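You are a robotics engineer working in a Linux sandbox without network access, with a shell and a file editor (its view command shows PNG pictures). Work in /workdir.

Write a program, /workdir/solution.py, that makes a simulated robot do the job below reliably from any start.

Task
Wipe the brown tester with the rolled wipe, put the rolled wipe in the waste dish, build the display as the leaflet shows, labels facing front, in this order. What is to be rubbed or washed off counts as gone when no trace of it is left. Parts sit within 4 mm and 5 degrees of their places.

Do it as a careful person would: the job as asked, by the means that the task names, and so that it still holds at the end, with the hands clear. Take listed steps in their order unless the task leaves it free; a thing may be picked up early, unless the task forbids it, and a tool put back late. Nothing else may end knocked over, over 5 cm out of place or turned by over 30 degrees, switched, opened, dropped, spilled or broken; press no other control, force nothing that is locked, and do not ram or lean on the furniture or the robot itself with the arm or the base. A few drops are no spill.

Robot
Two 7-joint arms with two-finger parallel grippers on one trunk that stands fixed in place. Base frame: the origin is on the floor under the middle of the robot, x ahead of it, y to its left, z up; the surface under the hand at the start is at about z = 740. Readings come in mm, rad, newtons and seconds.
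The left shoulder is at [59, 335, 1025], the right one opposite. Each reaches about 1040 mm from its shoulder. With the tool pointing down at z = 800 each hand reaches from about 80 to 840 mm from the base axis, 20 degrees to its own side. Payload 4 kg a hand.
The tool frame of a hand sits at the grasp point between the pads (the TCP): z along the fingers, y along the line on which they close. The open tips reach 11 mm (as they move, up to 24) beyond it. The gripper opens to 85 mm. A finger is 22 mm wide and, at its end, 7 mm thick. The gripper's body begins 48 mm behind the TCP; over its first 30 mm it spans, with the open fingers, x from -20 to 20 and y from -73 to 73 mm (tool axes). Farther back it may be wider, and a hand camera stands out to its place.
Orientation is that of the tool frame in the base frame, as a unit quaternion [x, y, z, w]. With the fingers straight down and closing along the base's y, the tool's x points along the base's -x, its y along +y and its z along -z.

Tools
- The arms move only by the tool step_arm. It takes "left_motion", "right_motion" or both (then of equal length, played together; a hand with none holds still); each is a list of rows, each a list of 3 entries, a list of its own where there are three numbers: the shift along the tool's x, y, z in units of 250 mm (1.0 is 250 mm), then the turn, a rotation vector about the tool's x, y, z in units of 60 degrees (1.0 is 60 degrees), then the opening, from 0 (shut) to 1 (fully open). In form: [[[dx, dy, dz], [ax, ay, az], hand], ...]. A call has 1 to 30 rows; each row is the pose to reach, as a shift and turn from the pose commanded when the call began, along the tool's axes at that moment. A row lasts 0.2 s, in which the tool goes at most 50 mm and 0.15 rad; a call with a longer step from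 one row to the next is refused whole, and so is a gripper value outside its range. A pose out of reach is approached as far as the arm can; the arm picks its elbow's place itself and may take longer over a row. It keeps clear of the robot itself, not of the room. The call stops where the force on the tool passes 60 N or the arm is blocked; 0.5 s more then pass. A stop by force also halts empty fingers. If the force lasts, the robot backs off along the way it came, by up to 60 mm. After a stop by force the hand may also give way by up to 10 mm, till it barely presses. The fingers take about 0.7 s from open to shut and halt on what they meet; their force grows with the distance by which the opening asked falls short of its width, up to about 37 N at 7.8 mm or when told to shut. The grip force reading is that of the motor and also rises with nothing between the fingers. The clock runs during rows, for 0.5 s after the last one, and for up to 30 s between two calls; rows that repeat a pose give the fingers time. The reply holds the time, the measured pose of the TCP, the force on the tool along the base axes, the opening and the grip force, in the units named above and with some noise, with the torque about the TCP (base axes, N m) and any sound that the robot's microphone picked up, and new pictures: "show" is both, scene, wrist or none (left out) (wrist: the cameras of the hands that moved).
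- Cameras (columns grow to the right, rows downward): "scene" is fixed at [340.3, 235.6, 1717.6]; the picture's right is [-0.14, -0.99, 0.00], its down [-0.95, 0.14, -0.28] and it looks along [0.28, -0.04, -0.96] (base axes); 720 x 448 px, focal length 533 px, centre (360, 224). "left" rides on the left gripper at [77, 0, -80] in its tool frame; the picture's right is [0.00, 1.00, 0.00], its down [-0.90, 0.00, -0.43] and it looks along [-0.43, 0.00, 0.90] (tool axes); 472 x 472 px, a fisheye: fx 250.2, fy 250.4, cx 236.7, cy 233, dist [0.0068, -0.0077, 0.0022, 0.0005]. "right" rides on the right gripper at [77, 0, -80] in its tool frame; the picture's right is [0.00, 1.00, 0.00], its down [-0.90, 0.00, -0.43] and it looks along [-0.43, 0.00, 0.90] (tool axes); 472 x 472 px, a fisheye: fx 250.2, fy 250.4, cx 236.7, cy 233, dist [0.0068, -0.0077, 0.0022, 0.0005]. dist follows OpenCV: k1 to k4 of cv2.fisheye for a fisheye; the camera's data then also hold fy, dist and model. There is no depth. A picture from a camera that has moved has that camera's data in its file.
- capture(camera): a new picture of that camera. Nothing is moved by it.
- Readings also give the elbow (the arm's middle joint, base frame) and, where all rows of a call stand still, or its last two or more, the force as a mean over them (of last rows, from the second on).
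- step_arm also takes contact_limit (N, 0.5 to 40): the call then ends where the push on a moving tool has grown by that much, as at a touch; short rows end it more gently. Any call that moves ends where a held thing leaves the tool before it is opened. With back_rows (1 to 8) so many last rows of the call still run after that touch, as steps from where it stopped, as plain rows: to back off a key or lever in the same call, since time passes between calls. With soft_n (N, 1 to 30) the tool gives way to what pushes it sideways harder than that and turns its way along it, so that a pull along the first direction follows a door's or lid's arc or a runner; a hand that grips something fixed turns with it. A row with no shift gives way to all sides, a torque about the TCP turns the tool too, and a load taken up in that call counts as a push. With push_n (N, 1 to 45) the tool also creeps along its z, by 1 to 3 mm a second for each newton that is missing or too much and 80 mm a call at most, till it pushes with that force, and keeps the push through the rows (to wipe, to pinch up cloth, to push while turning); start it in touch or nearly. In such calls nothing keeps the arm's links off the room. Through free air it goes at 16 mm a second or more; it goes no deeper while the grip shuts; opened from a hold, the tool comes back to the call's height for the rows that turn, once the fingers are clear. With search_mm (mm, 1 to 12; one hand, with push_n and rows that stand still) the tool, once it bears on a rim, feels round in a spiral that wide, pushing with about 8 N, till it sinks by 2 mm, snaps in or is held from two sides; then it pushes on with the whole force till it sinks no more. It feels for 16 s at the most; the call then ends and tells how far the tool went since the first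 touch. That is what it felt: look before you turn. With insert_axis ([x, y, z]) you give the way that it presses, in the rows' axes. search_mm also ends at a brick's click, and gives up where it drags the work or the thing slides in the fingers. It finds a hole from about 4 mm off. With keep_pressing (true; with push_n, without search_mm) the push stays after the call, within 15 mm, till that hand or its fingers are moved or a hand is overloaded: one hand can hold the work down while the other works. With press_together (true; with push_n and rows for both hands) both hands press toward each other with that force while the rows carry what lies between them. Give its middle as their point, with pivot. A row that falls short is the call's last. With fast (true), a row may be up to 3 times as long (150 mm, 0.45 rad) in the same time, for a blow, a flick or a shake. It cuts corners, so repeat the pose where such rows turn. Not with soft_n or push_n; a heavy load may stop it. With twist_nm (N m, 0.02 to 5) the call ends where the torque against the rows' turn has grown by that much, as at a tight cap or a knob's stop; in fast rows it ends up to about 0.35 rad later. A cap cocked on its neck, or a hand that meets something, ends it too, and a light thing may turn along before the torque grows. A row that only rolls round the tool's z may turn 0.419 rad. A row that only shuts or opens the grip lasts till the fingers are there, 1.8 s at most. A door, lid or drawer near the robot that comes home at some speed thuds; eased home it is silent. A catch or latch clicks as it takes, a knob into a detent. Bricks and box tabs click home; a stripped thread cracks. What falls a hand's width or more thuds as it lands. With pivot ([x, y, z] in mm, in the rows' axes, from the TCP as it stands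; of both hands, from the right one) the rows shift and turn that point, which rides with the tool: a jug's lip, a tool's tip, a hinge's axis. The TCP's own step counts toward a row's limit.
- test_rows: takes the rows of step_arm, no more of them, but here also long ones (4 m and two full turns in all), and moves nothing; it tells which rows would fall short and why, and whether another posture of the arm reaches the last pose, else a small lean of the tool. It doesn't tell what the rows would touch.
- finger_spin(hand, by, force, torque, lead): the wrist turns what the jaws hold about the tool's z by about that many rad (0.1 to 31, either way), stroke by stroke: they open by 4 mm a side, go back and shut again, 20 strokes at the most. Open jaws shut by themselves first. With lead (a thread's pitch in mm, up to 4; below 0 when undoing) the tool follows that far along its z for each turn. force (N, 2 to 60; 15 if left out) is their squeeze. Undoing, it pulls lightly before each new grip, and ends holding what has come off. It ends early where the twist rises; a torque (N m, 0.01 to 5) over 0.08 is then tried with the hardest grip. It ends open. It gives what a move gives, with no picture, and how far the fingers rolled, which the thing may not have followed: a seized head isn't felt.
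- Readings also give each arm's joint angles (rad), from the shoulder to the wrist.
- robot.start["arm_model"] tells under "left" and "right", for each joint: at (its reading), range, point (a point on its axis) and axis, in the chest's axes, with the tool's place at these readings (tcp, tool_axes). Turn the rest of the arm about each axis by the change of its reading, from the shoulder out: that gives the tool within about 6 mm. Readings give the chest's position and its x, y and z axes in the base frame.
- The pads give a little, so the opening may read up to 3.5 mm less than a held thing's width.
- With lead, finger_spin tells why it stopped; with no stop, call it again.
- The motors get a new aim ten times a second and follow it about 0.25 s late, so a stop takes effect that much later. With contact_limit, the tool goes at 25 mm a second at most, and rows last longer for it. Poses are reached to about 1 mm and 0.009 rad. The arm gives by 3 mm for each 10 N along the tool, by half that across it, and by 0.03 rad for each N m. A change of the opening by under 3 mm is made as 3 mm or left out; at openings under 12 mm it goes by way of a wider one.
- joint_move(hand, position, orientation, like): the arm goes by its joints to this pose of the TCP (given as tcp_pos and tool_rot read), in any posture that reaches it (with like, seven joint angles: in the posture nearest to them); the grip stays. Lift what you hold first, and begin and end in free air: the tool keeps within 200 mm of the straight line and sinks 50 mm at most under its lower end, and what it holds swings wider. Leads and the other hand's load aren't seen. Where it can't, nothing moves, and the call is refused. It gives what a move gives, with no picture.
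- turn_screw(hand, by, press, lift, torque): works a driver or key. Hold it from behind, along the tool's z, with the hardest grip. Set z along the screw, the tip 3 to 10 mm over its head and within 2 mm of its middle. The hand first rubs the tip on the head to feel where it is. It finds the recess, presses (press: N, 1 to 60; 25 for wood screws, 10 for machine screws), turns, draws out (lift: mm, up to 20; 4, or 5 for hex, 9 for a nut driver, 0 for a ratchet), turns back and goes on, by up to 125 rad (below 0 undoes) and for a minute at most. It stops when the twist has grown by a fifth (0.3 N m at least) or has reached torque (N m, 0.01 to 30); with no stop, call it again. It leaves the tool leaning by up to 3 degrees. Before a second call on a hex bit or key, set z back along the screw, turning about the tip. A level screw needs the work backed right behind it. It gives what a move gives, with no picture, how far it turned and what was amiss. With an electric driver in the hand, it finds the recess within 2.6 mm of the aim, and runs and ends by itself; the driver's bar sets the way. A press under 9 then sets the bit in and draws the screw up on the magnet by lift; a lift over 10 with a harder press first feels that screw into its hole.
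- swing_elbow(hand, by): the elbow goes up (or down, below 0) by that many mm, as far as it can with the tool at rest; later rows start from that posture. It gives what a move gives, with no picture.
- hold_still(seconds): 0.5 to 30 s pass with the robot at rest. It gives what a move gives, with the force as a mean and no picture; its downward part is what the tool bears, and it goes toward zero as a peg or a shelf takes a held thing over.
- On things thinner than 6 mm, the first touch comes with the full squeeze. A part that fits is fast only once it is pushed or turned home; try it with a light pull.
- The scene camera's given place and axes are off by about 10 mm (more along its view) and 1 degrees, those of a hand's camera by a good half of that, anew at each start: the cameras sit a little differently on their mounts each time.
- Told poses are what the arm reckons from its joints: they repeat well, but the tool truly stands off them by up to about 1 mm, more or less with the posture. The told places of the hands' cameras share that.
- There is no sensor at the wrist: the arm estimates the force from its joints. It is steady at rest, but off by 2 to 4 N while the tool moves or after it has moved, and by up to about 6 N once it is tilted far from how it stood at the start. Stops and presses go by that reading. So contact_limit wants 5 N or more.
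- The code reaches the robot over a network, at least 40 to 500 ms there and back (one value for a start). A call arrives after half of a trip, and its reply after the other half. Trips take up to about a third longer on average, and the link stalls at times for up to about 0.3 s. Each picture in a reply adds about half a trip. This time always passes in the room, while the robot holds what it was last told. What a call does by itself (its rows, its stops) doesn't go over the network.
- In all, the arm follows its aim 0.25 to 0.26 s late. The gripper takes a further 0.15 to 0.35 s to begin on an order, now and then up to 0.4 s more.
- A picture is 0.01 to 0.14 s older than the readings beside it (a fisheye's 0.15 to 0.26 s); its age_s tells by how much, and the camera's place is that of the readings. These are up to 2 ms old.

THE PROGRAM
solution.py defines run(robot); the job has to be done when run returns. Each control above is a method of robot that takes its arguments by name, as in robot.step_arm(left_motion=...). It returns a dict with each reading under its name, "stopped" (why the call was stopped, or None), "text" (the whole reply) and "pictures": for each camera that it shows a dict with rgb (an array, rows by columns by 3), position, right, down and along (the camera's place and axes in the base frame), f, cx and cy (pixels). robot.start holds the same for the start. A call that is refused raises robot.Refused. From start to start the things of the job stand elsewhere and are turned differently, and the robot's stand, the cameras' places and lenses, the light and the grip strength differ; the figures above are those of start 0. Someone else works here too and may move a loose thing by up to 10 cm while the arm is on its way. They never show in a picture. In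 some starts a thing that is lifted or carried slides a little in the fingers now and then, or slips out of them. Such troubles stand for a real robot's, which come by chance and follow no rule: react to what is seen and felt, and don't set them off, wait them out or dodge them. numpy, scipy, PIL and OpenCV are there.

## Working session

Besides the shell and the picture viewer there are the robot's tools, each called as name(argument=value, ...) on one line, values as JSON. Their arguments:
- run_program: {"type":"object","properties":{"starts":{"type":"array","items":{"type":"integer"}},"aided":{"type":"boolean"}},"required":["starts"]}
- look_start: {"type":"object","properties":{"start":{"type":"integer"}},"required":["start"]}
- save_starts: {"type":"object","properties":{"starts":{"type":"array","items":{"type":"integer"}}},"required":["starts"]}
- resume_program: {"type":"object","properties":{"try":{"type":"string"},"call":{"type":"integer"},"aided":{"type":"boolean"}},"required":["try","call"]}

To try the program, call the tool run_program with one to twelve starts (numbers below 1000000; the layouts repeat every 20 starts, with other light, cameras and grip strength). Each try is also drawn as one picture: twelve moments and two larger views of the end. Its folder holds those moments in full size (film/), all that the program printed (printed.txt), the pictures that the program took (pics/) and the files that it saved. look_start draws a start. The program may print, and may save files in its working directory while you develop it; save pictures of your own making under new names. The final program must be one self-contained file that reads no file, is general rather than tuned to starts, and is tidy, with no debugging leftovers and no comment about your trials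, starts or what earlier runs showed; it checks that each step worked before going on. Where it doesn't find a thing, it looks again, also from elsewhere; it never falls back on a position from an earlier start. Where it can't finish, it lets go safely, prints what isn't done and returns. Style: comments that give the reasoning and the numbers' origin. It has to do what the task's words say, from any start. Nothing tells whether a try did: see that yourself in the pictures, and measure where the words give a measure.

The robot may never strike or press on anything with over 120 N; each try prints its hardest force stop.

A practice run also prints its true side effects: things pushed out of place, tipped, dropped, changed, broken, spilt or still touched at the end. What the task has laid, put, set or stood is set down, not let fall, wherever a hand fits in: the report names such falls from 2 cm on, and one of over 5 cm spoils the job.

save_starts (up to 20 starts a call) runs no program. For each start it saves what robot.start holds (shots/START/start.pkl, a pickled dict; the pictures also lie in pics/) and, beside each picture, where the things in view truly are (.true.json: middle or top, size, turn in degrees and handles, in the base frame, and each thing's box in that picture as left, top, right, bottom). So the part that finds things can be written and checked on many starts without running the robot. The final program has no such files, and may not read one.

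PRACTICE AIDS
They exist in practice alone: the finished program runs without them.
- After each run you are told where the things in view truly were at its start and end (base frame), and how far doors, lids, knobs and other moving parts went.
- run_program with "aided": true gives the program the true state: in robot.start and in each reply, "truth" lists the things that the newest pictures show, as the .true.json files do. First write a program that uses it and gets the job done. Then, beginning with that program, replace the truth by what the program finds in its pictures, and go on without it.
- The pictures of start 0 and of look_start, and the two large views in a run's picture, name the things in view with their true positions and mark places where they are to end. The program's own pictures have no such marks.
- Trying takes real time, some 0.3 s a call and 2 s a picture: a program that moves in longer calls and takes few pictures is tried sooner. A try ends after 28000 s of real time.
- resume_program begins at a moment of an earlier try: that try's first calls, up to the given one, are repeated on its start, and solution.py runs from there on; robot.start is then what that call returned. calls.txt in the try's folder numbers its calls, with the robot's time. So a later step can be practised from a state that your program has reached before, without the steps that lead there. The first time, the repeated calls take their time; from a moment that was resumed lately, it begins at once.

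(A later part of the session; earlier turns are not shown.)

View /workdir/v/strip.png

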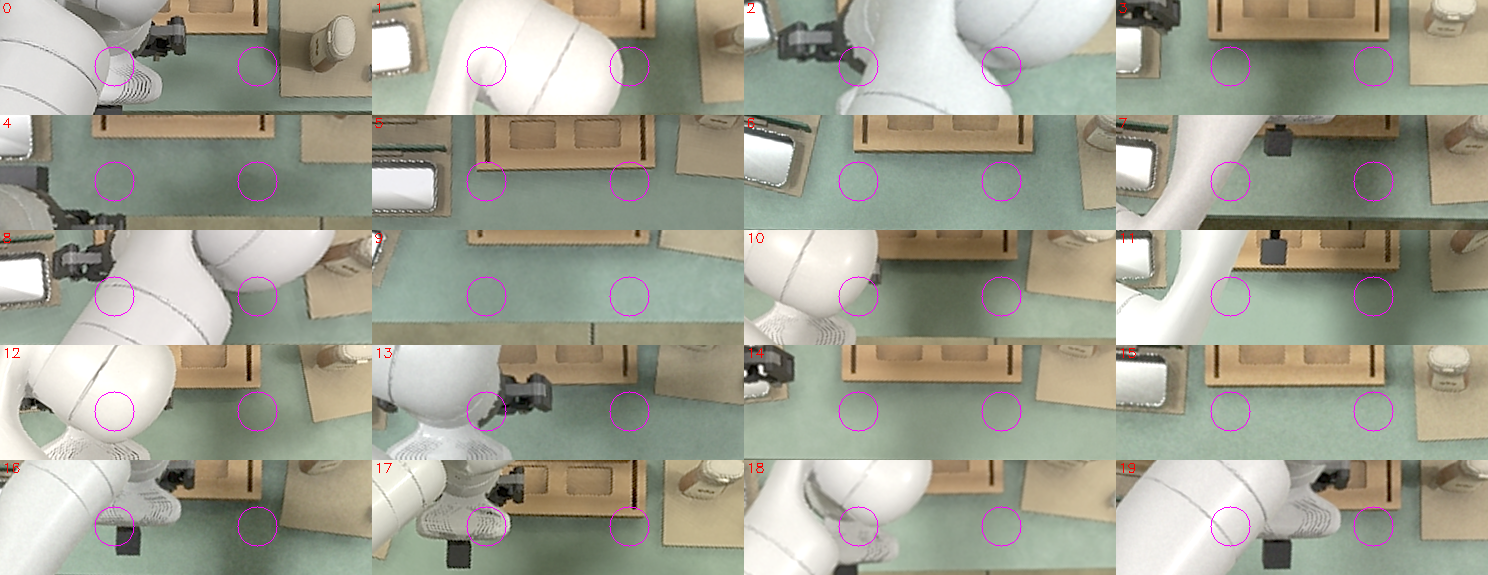

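run_program(starts=[11,20,22,25,27,33,36,39], aided=true)

```text
start 11: the program ran to its end; ended at 452 s after 203 calls; force stops 0; side effects: none; picture: runs/021_start11/film.png
truly, at the start (base frame, mm): rolled wipe middle [568.0, -284.0, 757.0], its own corners [[564.0, -232.0, 764.0], [561.0, -252.0, 762.0], [575.0, -254.0, 749.0], [576.0, -229.0, 752.0]], 11% lying open; brown tester middle [600.0, -155.0, 801.0], turned -61.0 degrees; display dish top [564.0, 372.0, 752.0], turned -88.0 degrees; side cheek middle [711.0, 451.0, 810.0], turned -88.0 degrees; side cheek middle [666.0, 359.0, 810.0], turned -88.0 degrees; header card middle [758.0, 407.0, 805.0], turned -88.0 degrees; front rail middle [617.0, 403.0, 764.0], turned -88.0 degrees; pink tester middle [760.0, -306.0, 816.0], turned -96.0 degrees; teal tester middle [751.0, -136.0, 816.0], turned -75.0 degrees; orange tester middle [736.0, -222.0, 816.0], turned -82.0 degrees; grey tester middle [660.0, -306.0, 801.0], turned -77.0 degrees; grey tester's flip lid middle [660.0, -306.0, 858.0], turned to -0.0 degrees (shut 0.0, open 150.0); brown tester's flip lid middle [600.0, -155.0, 858.0], turned to -0.0 degrees (shut 0.0, open 150.0); pink tester's flip lid middle [759.0, -306.0, 887.0], turned to -0.0 degrees (shut 0.0, open 150.0); orange tester's flip lid middle [735.0, -222.0, 887.0], turned to -0.0 degrees (shut 0.0, open 150.0); display base middle [625.0, 70.0, 763.0], turned -90.0 degrees
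truly, at the end (base frame, mm): rolled wipe middle [568.0, -284.0, 757.0], its own corners [[564.0, -232.0, 764.0], [561.0, -252.0, 762.0], [575.0, -254.0, 749.0], [576.0, -229.0, 752.0]], 11% lying open; brown tester middle [509.0, 0.0, 793.0], turned 1.0 degrees; display dish top [564.0, 372.0, 752.0], turned -88.0 degrees; side cheek middle [711.0, 451.0, 810.0], turned -88.0 degrees; side cheek middle [666.0, 359.0, 810.0], turned -88.0 degrees; header card middle [758.0, 407.0, 805.0], turned -88.0 degrees; front rail middle [617.0, 403.0, 764.0], turned -88.0 degrees; pink tester middle [760.0, -306.0, 816.0], turned -96.0 degrees; teal tester middle [751.0, -136.0, 816.0], turned -75.0 degrees; orange tester middle [736.0, -222.0, 816.0], turned -82.0 degrees; grey tester middle [660.0, -306.0, 801.0], turned -77.0 degrees; brown tester's flip lid middle [509.0, -1.0, 850.0], turned to -0.0 degrees (shut 0.0, open 150.0); display base middle [625.0, 70.0, 763.0], turned -90.0 degrees; teal tester's flip lid middle [751.0, -136.0, 887.0], turned to -0.0 degrees (shut 0.0, open 150.0); waste dish middle [564.0, 372.0, 762.0], turned -88.0 degrees; orange tester's flip lid middle [735.0, -222.0, 887.0], turned to -0.0 degrees (shut 0.0, open 150.0)
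truly, parts that move: grey tester's flip lid turns from 0 (shut) to 150 (open) degrees: -0 at the start, -0 to -0 on the way, -0 at the end; brown tester's flip lid turns from 0 (shut) to 150 (open) degrees: -0 at the start, -0 to -0 on the way, -0 at the end; pink tester's flip lid turns from 0 (shut) to 150 (open) degrees: -0 at the start, -0 to -0 on the way, -0 at the end; orange tester's flip lid turns from 0 (shut) to 150 (open) degrees: -0 at the start, -0 to -0 on the way, -0 at the end; teal tester's flip lid turns from 0 (shut) to 150 (open) degrees: -0 at the start, -0 to -0 on the way, -0 at the end
Stopped: the right arm has no free way to [508. 112. 870.]. Not done: wipe the brown tester's sides; put the wipe in the waste dish; set the brown tester aside; set the first cheek in the display; set the second cheek in the display; set the header in the display; set the rail in the display; set the pink in the display; set the teal in the display; set the orange in the display; set the brown in the display; set the grey in the display; check the display.

start 20: the program ran to its end; ended at 598 s after 233 calls; force stops 0; side effects: none; picture: runs/021_start20/film.png
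truly, at the start (base frame, mm): rolled wipe middle [497.0, -156.0, 757.0], its own corners [[495.0, -104.0, 764.0], [491.0, -124.0, 762.0], [506.0, -127.0, 749.0], [508.0, -101.0, 752.0]], 11% lying open; brown tester middle [528.0, -33.0, 801.0], turned 179.0 degrees; display dish top [591.0, 452.0, 752.0], turned -66.0 degrees; side cheek middle [696.0, 581.0, 810.0], turned -66.0 degrees; side cheek middle [689.0, 480.0, 810.0], turned -66.0 degrees; header card middle [757.0, 559.0, 805.0], turned -66.0 degrees; front rail middle [628.0, 502.0, 764.0], turned -66.0 degrees; pink tester middle [681.0, -176.0, 816.0], turned 52.0 degrees; teal tester middle [688.0, -17.0, 816.0], turned -78.0 degrees; orange tester middle [668.0, -103.0, 816.0], turned -85.0 degrees; grey tester middle [572.0, -178.0, 801.0], turned 122.0 degrees; brown tester's flip lid middle [528.0, -33.0, 858.0], turned to -0.0 degrees (shut 0.0, open 150.0); grey tester's flip lid middle [572.0, -178.0, 858.0], turned to -0.0 degrees (shut 0.0, open 150.0); orange tester's flip lid middle [667.0, -103.0, 887.0], turned to -0.0 degrees (shut 0.0, open 150.0); pink tester's flip lid middle [682.0, -177.0, 887.0], turned to -0.0 degrees (shut 0.0, open 150.0); teal tester's flip lid middle [687.0, -18.0, 887.0], turned to -0.0 degrees (shut 0.0, open 150.0)
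truly, at the end (base frame, mm): rolled wipe middle [501.0, -196.0, 757.0], its own corners [[494.0, -144.0, 764.0], [492.0, -164.0, 762.0], [506.0, -166.0, 749.0], [506.0, -140.0, 752.0]], 11% lying open; brown tester middle [531.0, -34.0, 801.0], turned -2.0 degrees; display dish top [591.0, 452.0, 752.0], turned -66.0 degrees; side cheek middle [696.0, 581.0, 810.0], turned -66.0 degrees; side cheek middle [689.0, 480.0, 810.0], turned -66.0 degrees; header card middle [757.0, 559.0, 805.0], turned -66.0 degrees; front rail middle [628.0, 502.0, 764.0], turned -66.0 degrees; pink tester middle [686.0, -196.0, 816.0], turned 58.0 degrees; teal tester middle [675.0, -37.0, 816.0], turned -71.0 degrees; orange tester middle [665.0, -124.0, 816.0], turned -78.0 degrees; grey tester middle [578.0, -209.0, 801.0], turned 128.0 degrees; brown tester's flip lid middle [531.0, -34.0, 858.0], turned to -0.0 degrees (shut 0.0, open 150.0); teal tester's flip lid middle [674.0, -37.0, 887.0], turned to -0.0 degrees (shut 0.0, open 150.0); orange tester's flip lid middle [664.0, -124.0, 887.0], turned to -0.0 degrees (shut 0.0, open 150.0); grey tester's flip lid middle [578.0, -209.0, 858.0], turned to -0.0 degrees (shut 0.0, open 150.0); parts board middle [590.0, -132.0, 744.0], turned -83.0 degrees
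truly, parts that move: brown tester's flip lid turns from 0 (shut) to 150 (open) degrees: -0 at the start, -0 to -0 on the way, -0 at the end; grey tester's flip lid turns from 0 (shut) to 150 (open) degrees: -0 at the start, -0 to -0 on the way, -0 at the end; orange tester's flip lid turns from 0 (shut) to 150 (open) degrees: -0 at the start, -0 to -0 on the way, -0 at the end; pink tester's flip lid turns from 0 (shut) to 150 (open) degrees: -0 at the start, -0 to -0 on the way, -0 at the end; teal tester's flip lid turns from 0 (shut) to 150 (open) degrees: -0 at the start, -0 to -0 on the way, -0 at the end
Stopped: the right arm has no free way to [505. 127. 871.]. Not done: wipe the brown tester's sides; put the wipe in the waste dish; set the brown tester aside; set the first cheek in the display; set the second cheek in the display; set the header in the display; set the rail in the display; set the pink in the display; set the teal in the display; set the orange in the display; set the brown in the display; set the grey in the display; check the display.

start 22: the program ran to its end; ended at 648 s after 236 calls; force stops 0; side effects: display brown on the floor; picture: runs/021_start22/film.png
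truly, at the start (base frame, mm): rolled wipe middle [565.0, -316.0, 757.0], its own corners [[562.0, -263.0, 764.0], [558.0, -284.0, 762.0], [574.0, -286.0, 750.0], [575.0, -261.0, 752.0]], 11% lying open; brown tester middle [613.0, -182.0, 801.0], turned -95.0 degrees; display dish top [564.0, 314.0, 752.0], turned -75.0 degrees; side cheek middle [689.0, 424.0, 810.0], turned -75.0 degrees; side cheek middle [665.0, 325.0, 810.0], turned -75.0 degrees; header card middle [745.0, 392.0, 805.0], turned -75.0 degrees; front rail middle [608.0, 356.0, 764.0], turned -75.0 degrees; pink tester middle [765.0, -357.0, 816.0], turned -154.0 degrees; teal tester middle [753.0, -173.0, 816.0], turned -76.0 degrees; orange tester middle [735.0, -258.0, 816.0], turned -83.0 degrees; grey tester middle [657.0, -340.0, 801.0], turned -78.0 degrees; brown tester's flip lid middle [612.0, -181.0, 858.0], turned to -0.0 degrees (shut 0.0, open 150.0); grey tester's flip lid middle [657.0, -340.0, 858.0], turned to -0.0 degrees (shut 0.0, open 150.0); waste dish middle [564.0, 314.0, 762.0], turned -75.0 degrees; orange tester's flip lid middle [734.0, -258.0, 887.0], turned to -0.0 degrees (shut 0.0, open 150.0); display base middle [625.0, 20.0, 763.0], turned -90.0 degrees
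truly, at the end (base frame, mm): rolled wipe middle [565.0, -316.0, 757.0], its own corners [[562.0, -263.0, 764.0], [558.0, -284.0, 762.0], [574.0, -286.0, 750.0], [575.0, -261.0, 752.0]], 11% lying open; brown tester middle [688.0, -402.0, 17.0], turned -56.0 degrees; display dish top [564.0, 314.0, 752.0], turned -75.0 degrees; side cheek middle [689.0, 424.0, 810.0], turned -75.0 degrees; side cheek middle [665.0, 325.0, 810.0], turned -75.0 degrees; header card middle [745.0, 392.0, 805.0], turned -75.0 degrees; front rail middle [608.0, 356.0, 764.0], turned -75.0 degrees; pink tester middle [765.0, -357.0, 816.0], turned -154.0 degrees; teal tester middle [753.0, -173.0, 816.0], turned -76.0 degrees; orange tester middle [735.0, -258.0, 816.0], turned -83.0 degrees; grey tester middle [657.0, -340.0, 801.0], turned -78.0 degrees; grey tester's flip lid middle [657.0, -340.0, 858.0], turned to -0.0 degrees (shut 0.0, open 150.0); waste dish middle [564.0, 314.0, 762.0], turned -75.0 degrees; parts board middle [643.0, 365.0, 751.0], turned -75.0 degrees; pink tester's flip lid middle [764.0, -356.0, 887.0], turned to -0.0 degrees (shut 0.0, open 150.0); orange tester's flip lid middle [734.0, -258.0, 887.0], turned to -0.0 degrees (shut 0.0, open 150.0)
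truly, parts that move: brown tester's flip lid turns from 0 (shut) to 150 (open) degrees: -0 at the start, -0 to -0 on the way, -0 at the end; grey tester's flip lid turns from 0 (shut) to 150 (open) degrees: -0 at the start, -0 to -0 on the way, -0 at the end; orange tester's flip lid turns from 0 (shut) to 150 (open) degrees: -0 at the start, -0 to -0 on the way, -0 at the end; pink tester's flip lid turns from 0 (shut) to 150 (open) degrees: -0 at the start, -0 to -0 on the way, -0 at the end; teal tester's flip lid turns from 0 (shut) to 150 (open) degrees: -0 at the start, -0 to -0 on the way, -0 at the end
Stopped: the right arm has no free way to [508. 122. 873.]. Not done: wipe the brown tester's sides; put the wipe in the waste dish; set the brown tester aside; set the first cheek in the display; set the second cheek in the display; set the header in the display; set the rail in the display; set the pink in the display; set the teal in the display; set the orange in the display; set the brown in the display; set the grey in the display; check the display.

start 25: the program ran to its end; ended at 470 s after 185 calls; force stops 0; side effects: none; picture: runs/021_start25/film.png
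truly, at the start (base frame, mm): rolled wipe middle [561.0, -118.0, 757.0], its own corners [[565.0, -66.0, 764.0], [558.0, -85.0, 762.0], [573.0, -89.0, 749.0], [577.0, -65.0, 752.0]], 11% lying open; brown tester middle [624.0, 10.0, 801.0], turned -102.0 degrees; display dish top [530.0, 478.0, 752.0], turned -91.0 degrees; side cheek middle [680.0, 551.0, 810.0], turned -91.0 degrees; side cheek middle [631.0, 462.0, 810.0], turned -91.0 degrees; header card middle [725.0, 505.0, 805.0], turned -91.0 degrees; front rail middle [584.0, 507.0, 764.0], turned -91.0 degrees; pink tester middle [748.0, -168.0, 816.0], turned -104.0 degrees; teal tester middle [764.0, 1.0, 816.0], turned -83.0 degrees; orange tester middle [723.0, -91.0, 816.0], turned -167.0 degrees; grey tester middle [649.0, -153.0, 801.0], turned -85.0 degrees; grey tester's flip lid middle [648.0, -154.0, 858.0], turned to -0.0 degrees (shut 0.0, open 150.0); brown tester's flip lid middle [624.0, 10.0, 858.0], turned to -0.0 degrees (shut 0.0, open 150.0); orange tester's flip lid middle [723.0, -91.0, 887.0], turned to -0.0 degrees (shut 0.0, open 150.0); pink tester's flip lid middle [747.0, -168.0, 887.0], turned to -0.0 degrees (shut 0.0, open 150.0); teal tester's flip lid middle [763.0, 1.0, 887.0], turned to -0.0 degrees (shut 0.0, open 150.0)
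truly, at the end (base frame, mm): rolled wipe middle [561.0, -118.0, 757.0], its own corners [[565.0, -66.0, 764.0], [558.0, -85.0, 762.0], [573.0, -89.0, 749.0], [577.0, -65.0, 752.0]], 11% lying open; brown tester middle [625.0, 9.0, 801.0], turned -1.0 degrees; display dish top [530.0, 478.0, 752.0], turned -91.0 degrees; side cheek middle [680.0, 551.0, 810.0], turned -91.0 degrees; side cheek middle [631.0, 462.0, 810.0], turned -91.0 degrees; header card middle [725.0, 505.0, 805.0], turned -91.0 degrees; front rail middle [584.0, 507.0, 764.0], turned -91.0 degrees; pink tester middle [748.0, -168.0, 816.0], turned -104.0 degrees; teal tester middle [764.0, 1.0, 816.0], turned -83.0 degrees; orange tester middle [723.0, -91.0, 816.0], turned -167.0 degrees; grey tester middle [649.0, -153.0, 801.0], turned -85.0 degrees; waste dish middle [530.0, 478.0, 762.0], turned -91.0 degrees; parts board middle [620.0, 507.0, 751.0], turned -91.0 degrees; display base middle [625.0, 220.0, 763.0], turned -90.0 degrees; grey tester's flip lid middle [648.0, -154.0, 858.0], turned to -0.0 degrees (shut 0.0, open 150.0)
truly, parts that move: grey tester's flip lid turns from 0 (shut) to 150 (open) degrees: -0 at the start, -0 to -0 on the way, -0 at the end; brown tester's flip lid turns from 0 (shut) to 150 (open) degrees: -0 at the start, -0 to 0.1 on the way, -0 at the end; orange tester's flip lid turns from 0 (shut) to 150 (open) degrees: -0 at the start, -0 to -0 on the way, -0 at the end; pink tester's flip lid turns from 0 (shut) to 150 (open) degrees: -0 at the start, -0 to -0 on the way, -0 at the end; teal tester's flip lid turns from 0 (shut) to 150 (open) degrees: -0 at the start, -0 to -0 on the way, -0 at the end
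Stopped: the left arm fell short of its aim. Not done: wipe the brown tester's sides; put the wipe in the waste dish; set the brown tester aside; set the first cheek in the display; set the second cheek in the display; set the header in the display; set the rail in the display; set the pink in the display; set the teal in the display; set the orange in the display; set the brown in the display; set the grey in the display; check the display.

start 27: the program ran to its end; ended at 846 s after 346 calls; force stops 0; side effects: none; picture: runs/021_start27/film.png
truly, at the start (base frame, mm): rolled wipe middle [508.0, -334.0, 757.0], its own corners [[503.0, -282.0, 764.0], [501.0, -303.0, 762.0], [515.0, -304.0, 749.0], [516.0, -279.0, 752.0]], 11% lying open; brown tester middle [549.0, -198.0, 801.0], turned -92.0 degrees; display dish top [511.0, 313.0, 752.0], turned -95.0 degrees; side cheek middle [666.0, 374.0, 810.0], turned -95.0 degrees; side cheek middle [610.0, 289.0, 810.0], turned -95.0 degrees; header card middle [708.0, 325.0, 805.0], turned -95.0 degrees; front rail middle [568.0, 338.0, 764.0], turned -95.0 degrees; pink tester middle [702.0, -351.0, 816.0], turned -94.0 degrees; teal tester middle [685.0, -200.0, 816.0], turned 102.0 degrees; orange tester middle [667.0, -283.0, 816.0], turned -22.0 degrees; grey tester middle [601.0, -354.0, 801.0], turned -75.0 degrees; grey tester's flip lid middle [601.0, -354.0, 858.0], turned to -0.0 degrees (shut 0.0, open 150.0); brown tester's flip lid middle [549.0, -198.0, 858.0], turned to -0.0 degrees (shut 0.0, open 150.0); orange tester's flip lid middle [667.0, -284.0, 887.0], turned to -0.0 degrees (shut 0.0, open 150.0); pink tester's flip lid middle [701.0, -351.0, 887.0],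 turned to -0.0 degrees (shut 0.0, open 150.0); teal tester's flip lid middle [685.0, -200.0, 887.0], turned to -0.0 degrees (shut 0.0, open 150.0)
truly, at the end (base frame, mm): rolled wipe middle [507.0, -338.0, 756.0], its own corners [[497.0, -287.0, 760.0], [495.0, -307.0, 760.0], [513.0, -307.0, 748.0], [512.0, -282.0, 748.0]], 12% lying open; brown tester middle [605.0, -196.0, 765.0], turned -86.0 degrees; display dish top [482.0, -214.0, 752.0], turned 136.0 degrees; side cheek middle [625.0, -88.0, 811.0], turned 0.0 degrees; side cheek middle [625.0, 128.0, 811.0], turned 0.0 degrees; header card middle [677.0, 21.0, 896.0], turned -90.0 degrees; front rail middle [573.0, 19.0, 782.0], turned -90.0 degrees; pink tester middle [648.0, 84.0, 847.0], turned -92.0 degrees; teal tester middle [790.0, -212.0, 769.0], turned 105.0 degrees; orange tester middle [667.0, -283.0, 816.0], turned -22.0 degrees; grey tester middle [601.0, -354.0, 801.0], turned -75.0 degrees; grey tester's flip lid middle [601.0, -354.0, 858.0], turned to -0.0 degrees (shut 0.0, open 150.0); orange tester's flip lid middle [667.0, -284.0, 887.0], turned to -0.0 degrees (shut 0.0, open 150.0); parts board middle [603.0, 335.0, 751.0], turned -95.0 degrees; parts board middle [600.0, -274.0, 744.0], turned -85.0 degrees; waste dish middle [482.0, -214.0, 762.0], turned 136.0 degrees
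truly, parts that move: grey tester's flip lid turns from 0 (shut) to 150 (open) degrees: -0 at the start, -0 to -0 on the way, -0 at the end; brown tester's flip lid turns from 0 (shut) to 150 (open) degrees: -0 at the start, -0 to -0 on the way, -0 at the end; orange tester's flip lid turns from 0 (shut) to 150 (open) degrees: -0 at the start, -0 to -0 on the way, -0 at the end; pink tester's flip lid turns from 0 (shut) to 150 (open) degrees: -0 at the start, -0 to -0 on the way, -0 at the end; teal tester's flip lid turns from 0 (shut) to 150 (open) degrees: -0 at the start, -0 to -0 on the way, -0 at the end
Stopped: no grip takes the teal to its place. Not done: set the teal in the display; set the orange in the display; set the brown in the display; set the grey in the display; check the display.

start 33: the program ran to its end; ended at 1446 s after 568 calls; force stops 0; side effects: none; picture: runs/021_start33/film.png
truly, at the start (base frame, mm): rolled wipe middle [548.0, -161.0, 757.0], its own corners [[553.0, -109.0, 764.0], [547.0, -129.0, 762.0], [560.0, -133.0, 749.0], [566.0, -109.0, 752.0]], 11% lying open; brown tester middle [615.0, -36.0, 801.0], turned -104.0 degrees; display dish top [539.0, 488.0, 752.0], turned -95.0 degrees; side cheek middle [694.0, 549.0, 810.0], turned -95.0 degrees; side cheek middle [638.0, 464.0, 810.0], turned -95.0 degrees; header card middle [736.0, 500.0, 805.0], turned -95.0 degrees; front rail middle [596.0, 513.0, 764.0], turned -95.0 degrees; pink tester middle [721.0, -203.0, 816.0], turned 172.0 degrees; teal tester middle [755.0, -49.0, 816.0], turned -85.0 degrees; orange tester middle [724.0, -130.0, 816.0], turned -92.0 degrees; grey tester middle [651.0, -186.0, 801.0], turned -162.0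 degrees; waste dish middle [539.0, 488.0, 762.0], turned -95.0 degrees; parts board middle [631.0, 510.0, 751.0], turned -95.0 degrees
truly, at the end (base frame, mm): rolled wipe middle [548.0, -165.0, 755.0], its own corners [[550.0, -114.0, 749.0], [544.0, -132.0, 756.0], [558.0, -136.0, 748.0], [563.0, -111.0, 748.0]], 12% lying open; brown tester middle [602.0, 215.0, 807.0], turned -90.0 degrees; display dish top [572.0, -85.0, 753.0], turned 120.0 degrees; side cheek middle [625.0, 62.0, 811.0], turned 0.0 degrees; side cheek middle [625.0, 278.0, 811.0], turned 0.0 degrees; header card middle [678.0, 171.0, 896.0], turned -90.0 degrees; front rail middle [573.0, 169.0, 782.0], turned -90.0 degrees; pink tester middle [648.0, 235.0, 847.0], turned -88.0 degrees; teal tester middle [648.0, 171.0, 847.0], turned -90.0 degrees; orange tester middle [649.0, 107.0, 847.0], turned -89.0 degrees; grey tester middle [601.0, 125.0, 807.0], turned -90.0 degrees; parts board middle [630.0, 510.0, 751.0], turned -95.0 degrees; pink tester's flip lid middle [647.0, 235.0, 918.0], turned to -0.0 degrees (shut 0.0, open 150.0); brown tester's flip lid middle [602.0, 215.0, 864.0], turned to -0.0 degrees (shut 0.0, open 150.0); teal tester's flip lid middle [648.0, 171.0, 918.0], turned to -0.0 degrees (shut 0.0, open 150.0); grey tester's flip lid middle [600.0, 125.0, 864.0], turned to -0.0 degrees (shut 0.0, open 150.0)
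truly, parts that move: grey tester's flip lid turns from 0 (shut) to 150 (open) degrees: -0 at the start, -0 to -0 on the way, -0 at the end; pink tester's flip lid turns from 0 (shut) to 150 (open) degrees: -0 at the start, -0 to -0 on the way, -0 at the end; orange tester's flip lid turns from 0 (shut) to 150 (open) degrees: -0 at the start, -0 to -0 on the way, -0 at the end; brown tester's flip lid turns from 0 (shut) to 150 (open) degrees: -0 at the start, -0 to -0 on the way, -0 at the end; teal tester's flip lid turns from 0 (shut) to 150 (open) degrees: -0 at the start, -0 to -0 on the way, -0 at the end
Not confirmed: the rail may not sit in its place.
Not confirmed: the rail may not sit in its place.

start 36: the program ran to its end; ended at 1420 s after 508 calls; force stops 0; side effects: none; picture: runs/021_start36/film.png
truly, at the start (base frame, mm): rolled wipe middle [531.0, -217.0, 757.0], its own corners [[535.0, -165.0, 764.0], [529.0, -185.0, 762.0], [543.0, -189.0, 749.0], [548.0, -164.0, 752.0]], 11% lying open; brown tester middle [610.0, -86.0, 801.0], turned -75.0 degrees; display dish top [532.0, 370.0, 752.0], turned -92.0 degrees; side cheek middle [684.0, 440.0, 810.0], turned -92.0 degrees; side cheek middle [633.0, 352.0, 810.0], turned -92.0 degrees; header card middle [728.0, 394.0, 805.0], turned -92.0 degrees; front rail middle [587.0, 398.0, 764.0], turned -92.0 degrees; pink tester middle [723.0, -258.0, 816.0], turned 7.0 degrees; teal tester middle [736.0, -101.0, 816.0], turned -84.0 degrees; orange tester middle [707.0, -183.0, 816.0], turned -91.0 degrees; grey tester middle [633.0, -264.0, 801.0], turned -46.0 degrees; brown tester's flip lid middle [609.0, -86.0, 858.0], turned to -0.0 degrees (shut 0.0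, open 150.0); grey tester's flip lid middle [633.0, -264.0, 858.0], turned to -0.0 degrees (shut 0.0, open 150.0); orange tester's flip lid middle [706.0, -183.0, 887.0], turned to -0.0 degrees (shut 0.0, open 150.0); pink tester's flip lid middle [723.0, -259.0, 887.0], turned to -0.0 degrees (shut 0.0, open 150.0); teal tester's flip lid middle [735.0, -101.0, 887.0], turned to -0.0 degrees (shut 0.0, open 150.0)
truly, at the end (base frame, mm): rolled wipe middle [531.0, -217.0, 757.0], its own corners [[535.0, -165.0, 764.0], [529.0, -185.0, 762.0], [543.0, -189.0, 749.0], [548.0, -164.0, 752.0]], 11% lying open; brown tester middle [600.0, 166.0, 807.0], turned -90.0 degrees; display dish top [236.0, 366.0, 4.0], turned 14.0 degrees; side cheek middle [624.0, 12.0, 811.0], turned 0.0 degrees; side cheek middle [623.0, 228.0, 811.0], turned 0.0 degrees; header card middle [675.0, 121.0, 896.0], turned -90.0 degrees; front rail middle [571.0, 120.0, 782.0], turned -90.0 degrees; pink tester middle [646.0, 185.0, 847.0], turned -89.0 degrees; teal tester middle [648.0, 121.0, 847.0], turned -91.0 degrees; orange tester middle [646.0, 58.0, 847.0], turned -91.0 degrees; grey tester middle [600.0, 76.0, 807.0], turned -90.0 degrees; parts board middle [625.0, 397.0, 751.0], turned -92.0 degrees; pink tester's flip lid middle [646.0, 185.0, 918.0], turned to -0.0 degrees (shut 0.0, open 150.0); brown tester's flip lid middle [599.0, 166.0, 864.0], turned to -0.0 degrees (shut 0.0, open 150.0)
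truly, parts that move: brown tester's flip lid turns from 0 (shut) to 150 (open) degrees: -0 at the start, -0 to -0 on the way, -0 at the end; grey tester's flip lid turns from 0 (shut) to 150 (open) degrees: -0 at the start, -0 to -0 on the way, -0 at the end; orange tester's flip lid turns from 0 (shut) to 150 (open) degrees: -0 at the start, -0 to -0 on the way, -0 at the end; pink tester's flip lid turns from 0 (shut) to 150 (open) degrees: -0 at the start, -0 to -0 on the way, -0 at the end; teal tester's flip lid turns from 0 (shut) to 150 (open) degrees: -0 at the start, -0 to -0 on the way, -0 at the end
Not confirmed: the rail may not sit in its place.
Not confirmed: the rail may not sit in its place.

start 39: the program ran to its end; ended at 1089 s after 466 calls; force stops 0; side effects: none; picture: runs/021_start39/film.png
truly, at the start (base frame, mm): rolled wipe middle [543.0, -317.0, 757.0], its own corners [[543.0, -264.0, 764.0], [538.0, -285.0, 762.0], [552.0, -288.0, 749.0], [555.0, -262.0, 752.0]], 11% lying open; brown tester middle [595.0, -184.0, 801.0], turned -97.0 degrees; display dish top [512.0, 294.0, 752.0], turned -97.0 degrees; side cheek middle [669.0, 350.0, 810.0], turned -97.0 degrees; side cheek middle [610.0, 267.0, 810.0], turned -97.0 degrees; header card middle [709.0, 299.0, 805.0], turned -97.0 degrees; front rail middle [569.0, 317.0, 764.0], turned -97.0 degrees; pink tester middle [734.0, -349.0, 816.0], turned -99.0 degrees; teal tester middle [738.0, -165.0, 816.0], turned 150.0 degrees; orange tester middle [715.0, -264.0, 816.0], turned -85.0 degrees; grey tester middle [645.0, -324.0, 801.0], turned -83.0 degrees; brown tester's flip lid middle [594.0, -184.0, 858.0], turned to -0.0 degrees (shut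 0.0, open 150.0); grey tester's flip lid middle [645.0, -324.0, 858.0], turned to -0.0 degrees (shut 0.0, open 150.0); orange tester's flip lid middle [714.0, -264.0, 887.0], turned to -0.0 degrees (shut 0.0, open 150.0); pink tester's flip lid middle [734.0, -349.0, 887.0], turned to -0.0 degrees (shut 0.0, open 150.0); teal tester's flip lid middle [738.0, -165.0, 887.0], turned to -0.0 degrees (shut 0.0, open 150.0)
truly, at the end (base frame, mm): rolled wipe middle [544.0, -317.0, 757.0], its own corners [[543.0, -264.0, 764.0], [538.0, -285.0, 762.0], [552.0, -288.0, 749.0], [555.0, -262.0, 752.0]], 11% lying open; brown tester middle [602.0, 65.0, 807.0], turned -88.0 degrees; display dish top [489.0, -223.0, 749.0], turned 91.0 degrees; side cheek middle [626.0, -88.0, 811.0], turned 0.0 degrees; side cheek middle [625.0, 128.0, 811.0], turned 0.0 degrees; header card middle [678.0, 20.0, 896.0], turned -90.0 degrees; front rail middle [574.0, 20.0, 782.0], turned -90.0 degrees; pink tester middle [649.0, 84.0, 847.0], turned -90.0 degrees; teal tester middle [649.0, 20.0, 847.0], turned -91.0 degrees; orange tester middle [647.0, -44.0, 847.0], turned -89.0 degrees; grey tester middle [601.0, -26.0, 807.0], turned -90.0 degrees; parts board middle [605.0, 313.0, 751.0], turned -97.0 degrees; waste dish middle [488.0, -223.0, 759.0], turned 91.0 degrees; parts board middle [640.0, -264.0, 744.0], turned -90.0 degrees
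truly, parts that move: brown tester's flip lid turns from 0 (shut) to 150 (open) degrees: -0 at the start, -0 to -0 on the way, -0 at the end; grey tester's flip lid turns from 0 (shut) to 150 (open) degrees: -0 at the start, -0 to -0 on the way, -0 at the end; orange tester's flip lid turns from 0 (shut) to 150 (open) degrees: -0 at the start, -0 to -0 on the way, -0 at the end; pink tester's flip lid turns from 0 (shut) to 150 (open) degrees: -0 at the start, -0 to -0 on the way, -0 at the end; teal tester's flip lid turns from 0 (shut) to 150 (open) degrees: -0 at the start, -0 to -0 on the way, -0 at the end
Not confirmed: the rail may not sit in its place.
```

```bash
cd /workdir; cat > lg.sh <<'E'
#!/bin/bash
# lg.sh run [width] [pattern]: the main events of a log
grep -E "${3:-PLAN|DROPPED|joint_move|GAUGE|INSPECT|EXC|TRUTH|REFUSED|FIND_AGAIN|stopped|END|reach|click|thud|TOUCH|done}" /workdir/runs/$1/log.txt | grep -v "as was asked" | sed -E "s/\{'contact_limit': ([0-9]+)\}/cl\1/; s/REFIT_FROM_TWO_SIDES //; s/IS_SEATED //; s/ +/ /g; s/^ ?[0-9.]+ //" | cut -c1-${2:-170}
E
./lg.sh 021_start39 150 | grep -v "joint_move" | head -50
```

```text
#47 PLAN brown right tilt 0 width 55 -> (507.0 60.3 740.0 y-31.0 t0.0)
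#57 TRUTH brown tester [595.0, -185.0, 801.0] -97.0 -> [594.0, -185.0, 823.0] -97.0 tilt 0
#58 TRUTH brown tester [594.0, -185.0, 823.0] -97.0 -> [507.0, 59.0, 809.0] -32.0 tilt 0
#61 GAUGE brown slide [ 0.1 0.1 1.1 0.1 0.3 -1.3]
#62 TRUTH brown tester [507.0, 59.0, 809.0] -32.0 -> [507.0, 59.0, 795.0] -31.0 tilt 0
#94 TOUCH depth 0.2
#101 WIPE_LID done
#111 TRUTH brown tester [507.0, 60.0, 793.0] -31.0 -> [507.0, 60.0, 822.0] -31.0 tilt 0
#112 TRUTH brown tester [507.0, 60.0, 822.0] -31.0 -> [508.0, 61.0, 832.0] -43.0 tilt 0
#113 TRUTH brown tester [508.0, 61.0, 832.0] -43.0 -> [487.0, 25.0, 814.0] -38.0 tilt 49
#115 TRUTH brown tester [487.0, 25.0, 813.0] -38.0 -> [486.0, 25.0, 813.0] -139.0 tilt 50
#116 WATCH GAUGE pic 33 slide [-1.7 0.3 1.2 0. 0.5 2. ]
#117 TRUTH brown tester [487.0, 24.0, 813.0] -138.0 -> [487.0, 25.0, 794.0] -138.0 tilt 50
#119 TOUCH depth 0.7
#122 TRUTH brown tester [487.0, 22.0, 794.0] -138.0 -> [491.0, 18.0, 796.0] -140.0 tilt 48
#124 TRUTH brown tester [492.0, 19.0, 796.0] -140.0 -> [492.0, 19.0, 816.0] -139.0 tilt 48
#125 EXC in watch Trouble the brown tester is not seen well in the fingers
#125 EXC in wipe_sides Trouble the brown tester is not seen well in the fingers
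#125 RECOVER done
#126 TRUTH brown tester [492.0, 18.0, 816.0] -140.0 -> [510.0, 63.0, 809.0] -33.0 tilt 9
#129 GAUGE brown slide [-1.4 -0.7 2.2 -0.2 -4.8 -0.5]
#130 TRUTH brown tester [510.0, 63.0, 810.0] -33.0 -> [507.0, 59.0, 794.0] -31.0 tilt 3
#133 TRUTH brown tester [507.0, 60.0, 796.0] -31.0 -> [507.0, 60.0, 793.0] -31.0 tilt 3
#148 TRUTH brown tester [509.0, 62.0, 793.0] -31.0 -> [509.0, 62.0, 823.0] -31.0 tilt 0
#149 TRUTH brown tester [509.0, 62.0, 823.0] -31.0 -> [507.0, 60.0, 830.0] -43.0 tilt 0
#150 TRUTH brown tester [507.0, 60.0, 830.0] -43.0 -> [486.0, 26.0, 812.0] -39.0 tilt 49
#152 TRUTH brown tester [487.0, 26.0, 811.0] -39.0 -> [486.0, 26.0, 812.0] -140.0 tilt 50
#153 WATCH GAUGE pic 41 slide [-0.7 0.6 -0.1 0.1 1.1 0.6]
#154 TRUTH brown tester [486.0, 26.0, 812.0] -139.0 -> [487.0, 25.0, 794.0] -139.0 tilt 50
#156 TOUCH depth 0.0
#159 TRUTH brown tester [487.0, 23.0, 794.0] -139.0 -> [488.0, 21.0, 796.0] -140.0 tilt 49
#161 TRUTH brown tester [489.0, 22.0, 796.0] -140.0 -> [488.0, 22.0, 816.0] -140.0 tilt 49
#162 WATCH GAUGE pic 42 slide [-0.3 1. 1.2 0.1 -1.7 0.3]
#163 TRUTH brown tester [488.0, 22.0, 816.0] -140.0 -> [489.0, 23.0, 818.0] -39.0 tilt 52
#164 WATCH GAUGE pic 43 slide [ 1.4 -0.1 0.8 0.2 -4.3 -0. ]
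#165 TRUTH brown tester [489.0, 23.0, 817.0] -39.0 -> [484.0, 23.0, 785.0] -39.0 tilt 53
#167 TOUCH depth 3.2
#171 TRUTH brown tester [484.0, 22.0, 785.0] -39.0 -> [484.0, 22.0, 805.0] -39.0 tilt 53
#172 WATCH GAUGE pic 44 slide [ 0.9 -0.2 2.1 0.3 -5.4 0.3]
#173 TRUTH brown tester [483.0, 22.0, 805.0] -39.0 -> [480.0, 23.0, 803.0] 41.0 tilt 51
#174 WATCH GAUGE pic 45 slide [ 1.2 -0.1 1.8 0.3 -3.6 2.2]
#175 TRUTH brown tester [480.0, 24.0, 803.0] 40.0 -> [488.0, 23.0, 794.0] 40.0 tilt 51
#177 TOUCH depth 1.2
#182 TRUTH brown tester [487.0, 22.0, 795.0] 40.0 -> [487.0, 22.0, 816.0] 40.0 tilt 51
#183 WATCH GAUGE pic 46 slide [ 1.4 -0.4 2.3 0.3 -4.4 3.5]
#184 TRUTH brown tester [487.0, 22.0, 815.0] 40.0 -> [488.0, 18.0, 812.0] 141.0 tilt 46
#185 WATCH GAUGE pic 47 slide [ 1.2 -0.2 2.8 0.3 -2.9 2.7]
#186 TRUTH brown tester [487.0, 18.0, 812.0] 141.0 -> [487.0, 25.0, 788.0] 141.0 tilt 47
#188 TOUCH depth 0.6
#192 TRUTH brown tester [486.0, 23.0, 787.0] 142.0 -> [486.0, 23.0, 808.0] 142.0 tilt 48
```

```bash
cd /workdir; ls; wc -l src/*; cat lg.sh mk.sh
```

```text
__pycache__
ba.py
crop.py
dev.py
dry.py
dryw.py
exp.py
exp_wipe.py
fake.py
geo.py
kin.py
lg.sh
lib0.py
lib1.py
mk.sh
mos.py
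pics
runs
shots
solution.py
src
src_020
start0
t1.py
t10.py
t11.py
t12.py
t13.py
t14.py
t15.py
t16.py
t17.py
t18.py
t19.py
t2.py
t20.py
t21.py
t22.py
t23.py
t24.py
t25.py
t26.py
t27.py
t28.py
t29.py
t3.py
t30.py
t31.py
t32.py
t33.py
t34.py
t4.py
t5.py
t6.py
t7.py
t8.py
t9.py
tr.py
v
  133 src/a_geometry.py
  181 src/b_shapes.py
  194 src/c_vision.py
  326 src/d_motion.py
  276 src/e_finder.py
  267 src/f_job.py
  201 src/g_wipe.py
   18 src/h_run.py
    8 src/y_fake.txt
   76 src/z_debug.py
 1680 total
#!/bin/bash
# lg.sh run [width] [pattern]: the main events of a log
grep -E "${3:-PLAN|DROPPED|joint_move|GAUGE|INSPECT|EXC|TRUTH|REFUSED|FIND_AGAIN|stopped|END|reach|click|thud|TOUCH|done}" /workdir/runs/$1/log.txt | grep -v "as was asked" | sed -E "s/\{'contact_limit': ([0-9]+)\}/cl\1/; s/REFIT_FROM_TWO_SIDES //; s/IS_SEATED //; s/ +/ /g; s/^ ?[0-9.]+ //" | cut -c1-${2:-170}
#!/bin/bash
# mk.sh [final] : joins src into solution.py
cd /workdir; if [ "$1" = final ]; then cat src/[a-h]_*.py > solution.py; else cat src/[a-h]_*.py src/z_debug.py $@ > solution.py; fi; python3 -m py_compile solution.py && wc -l solution.py
```

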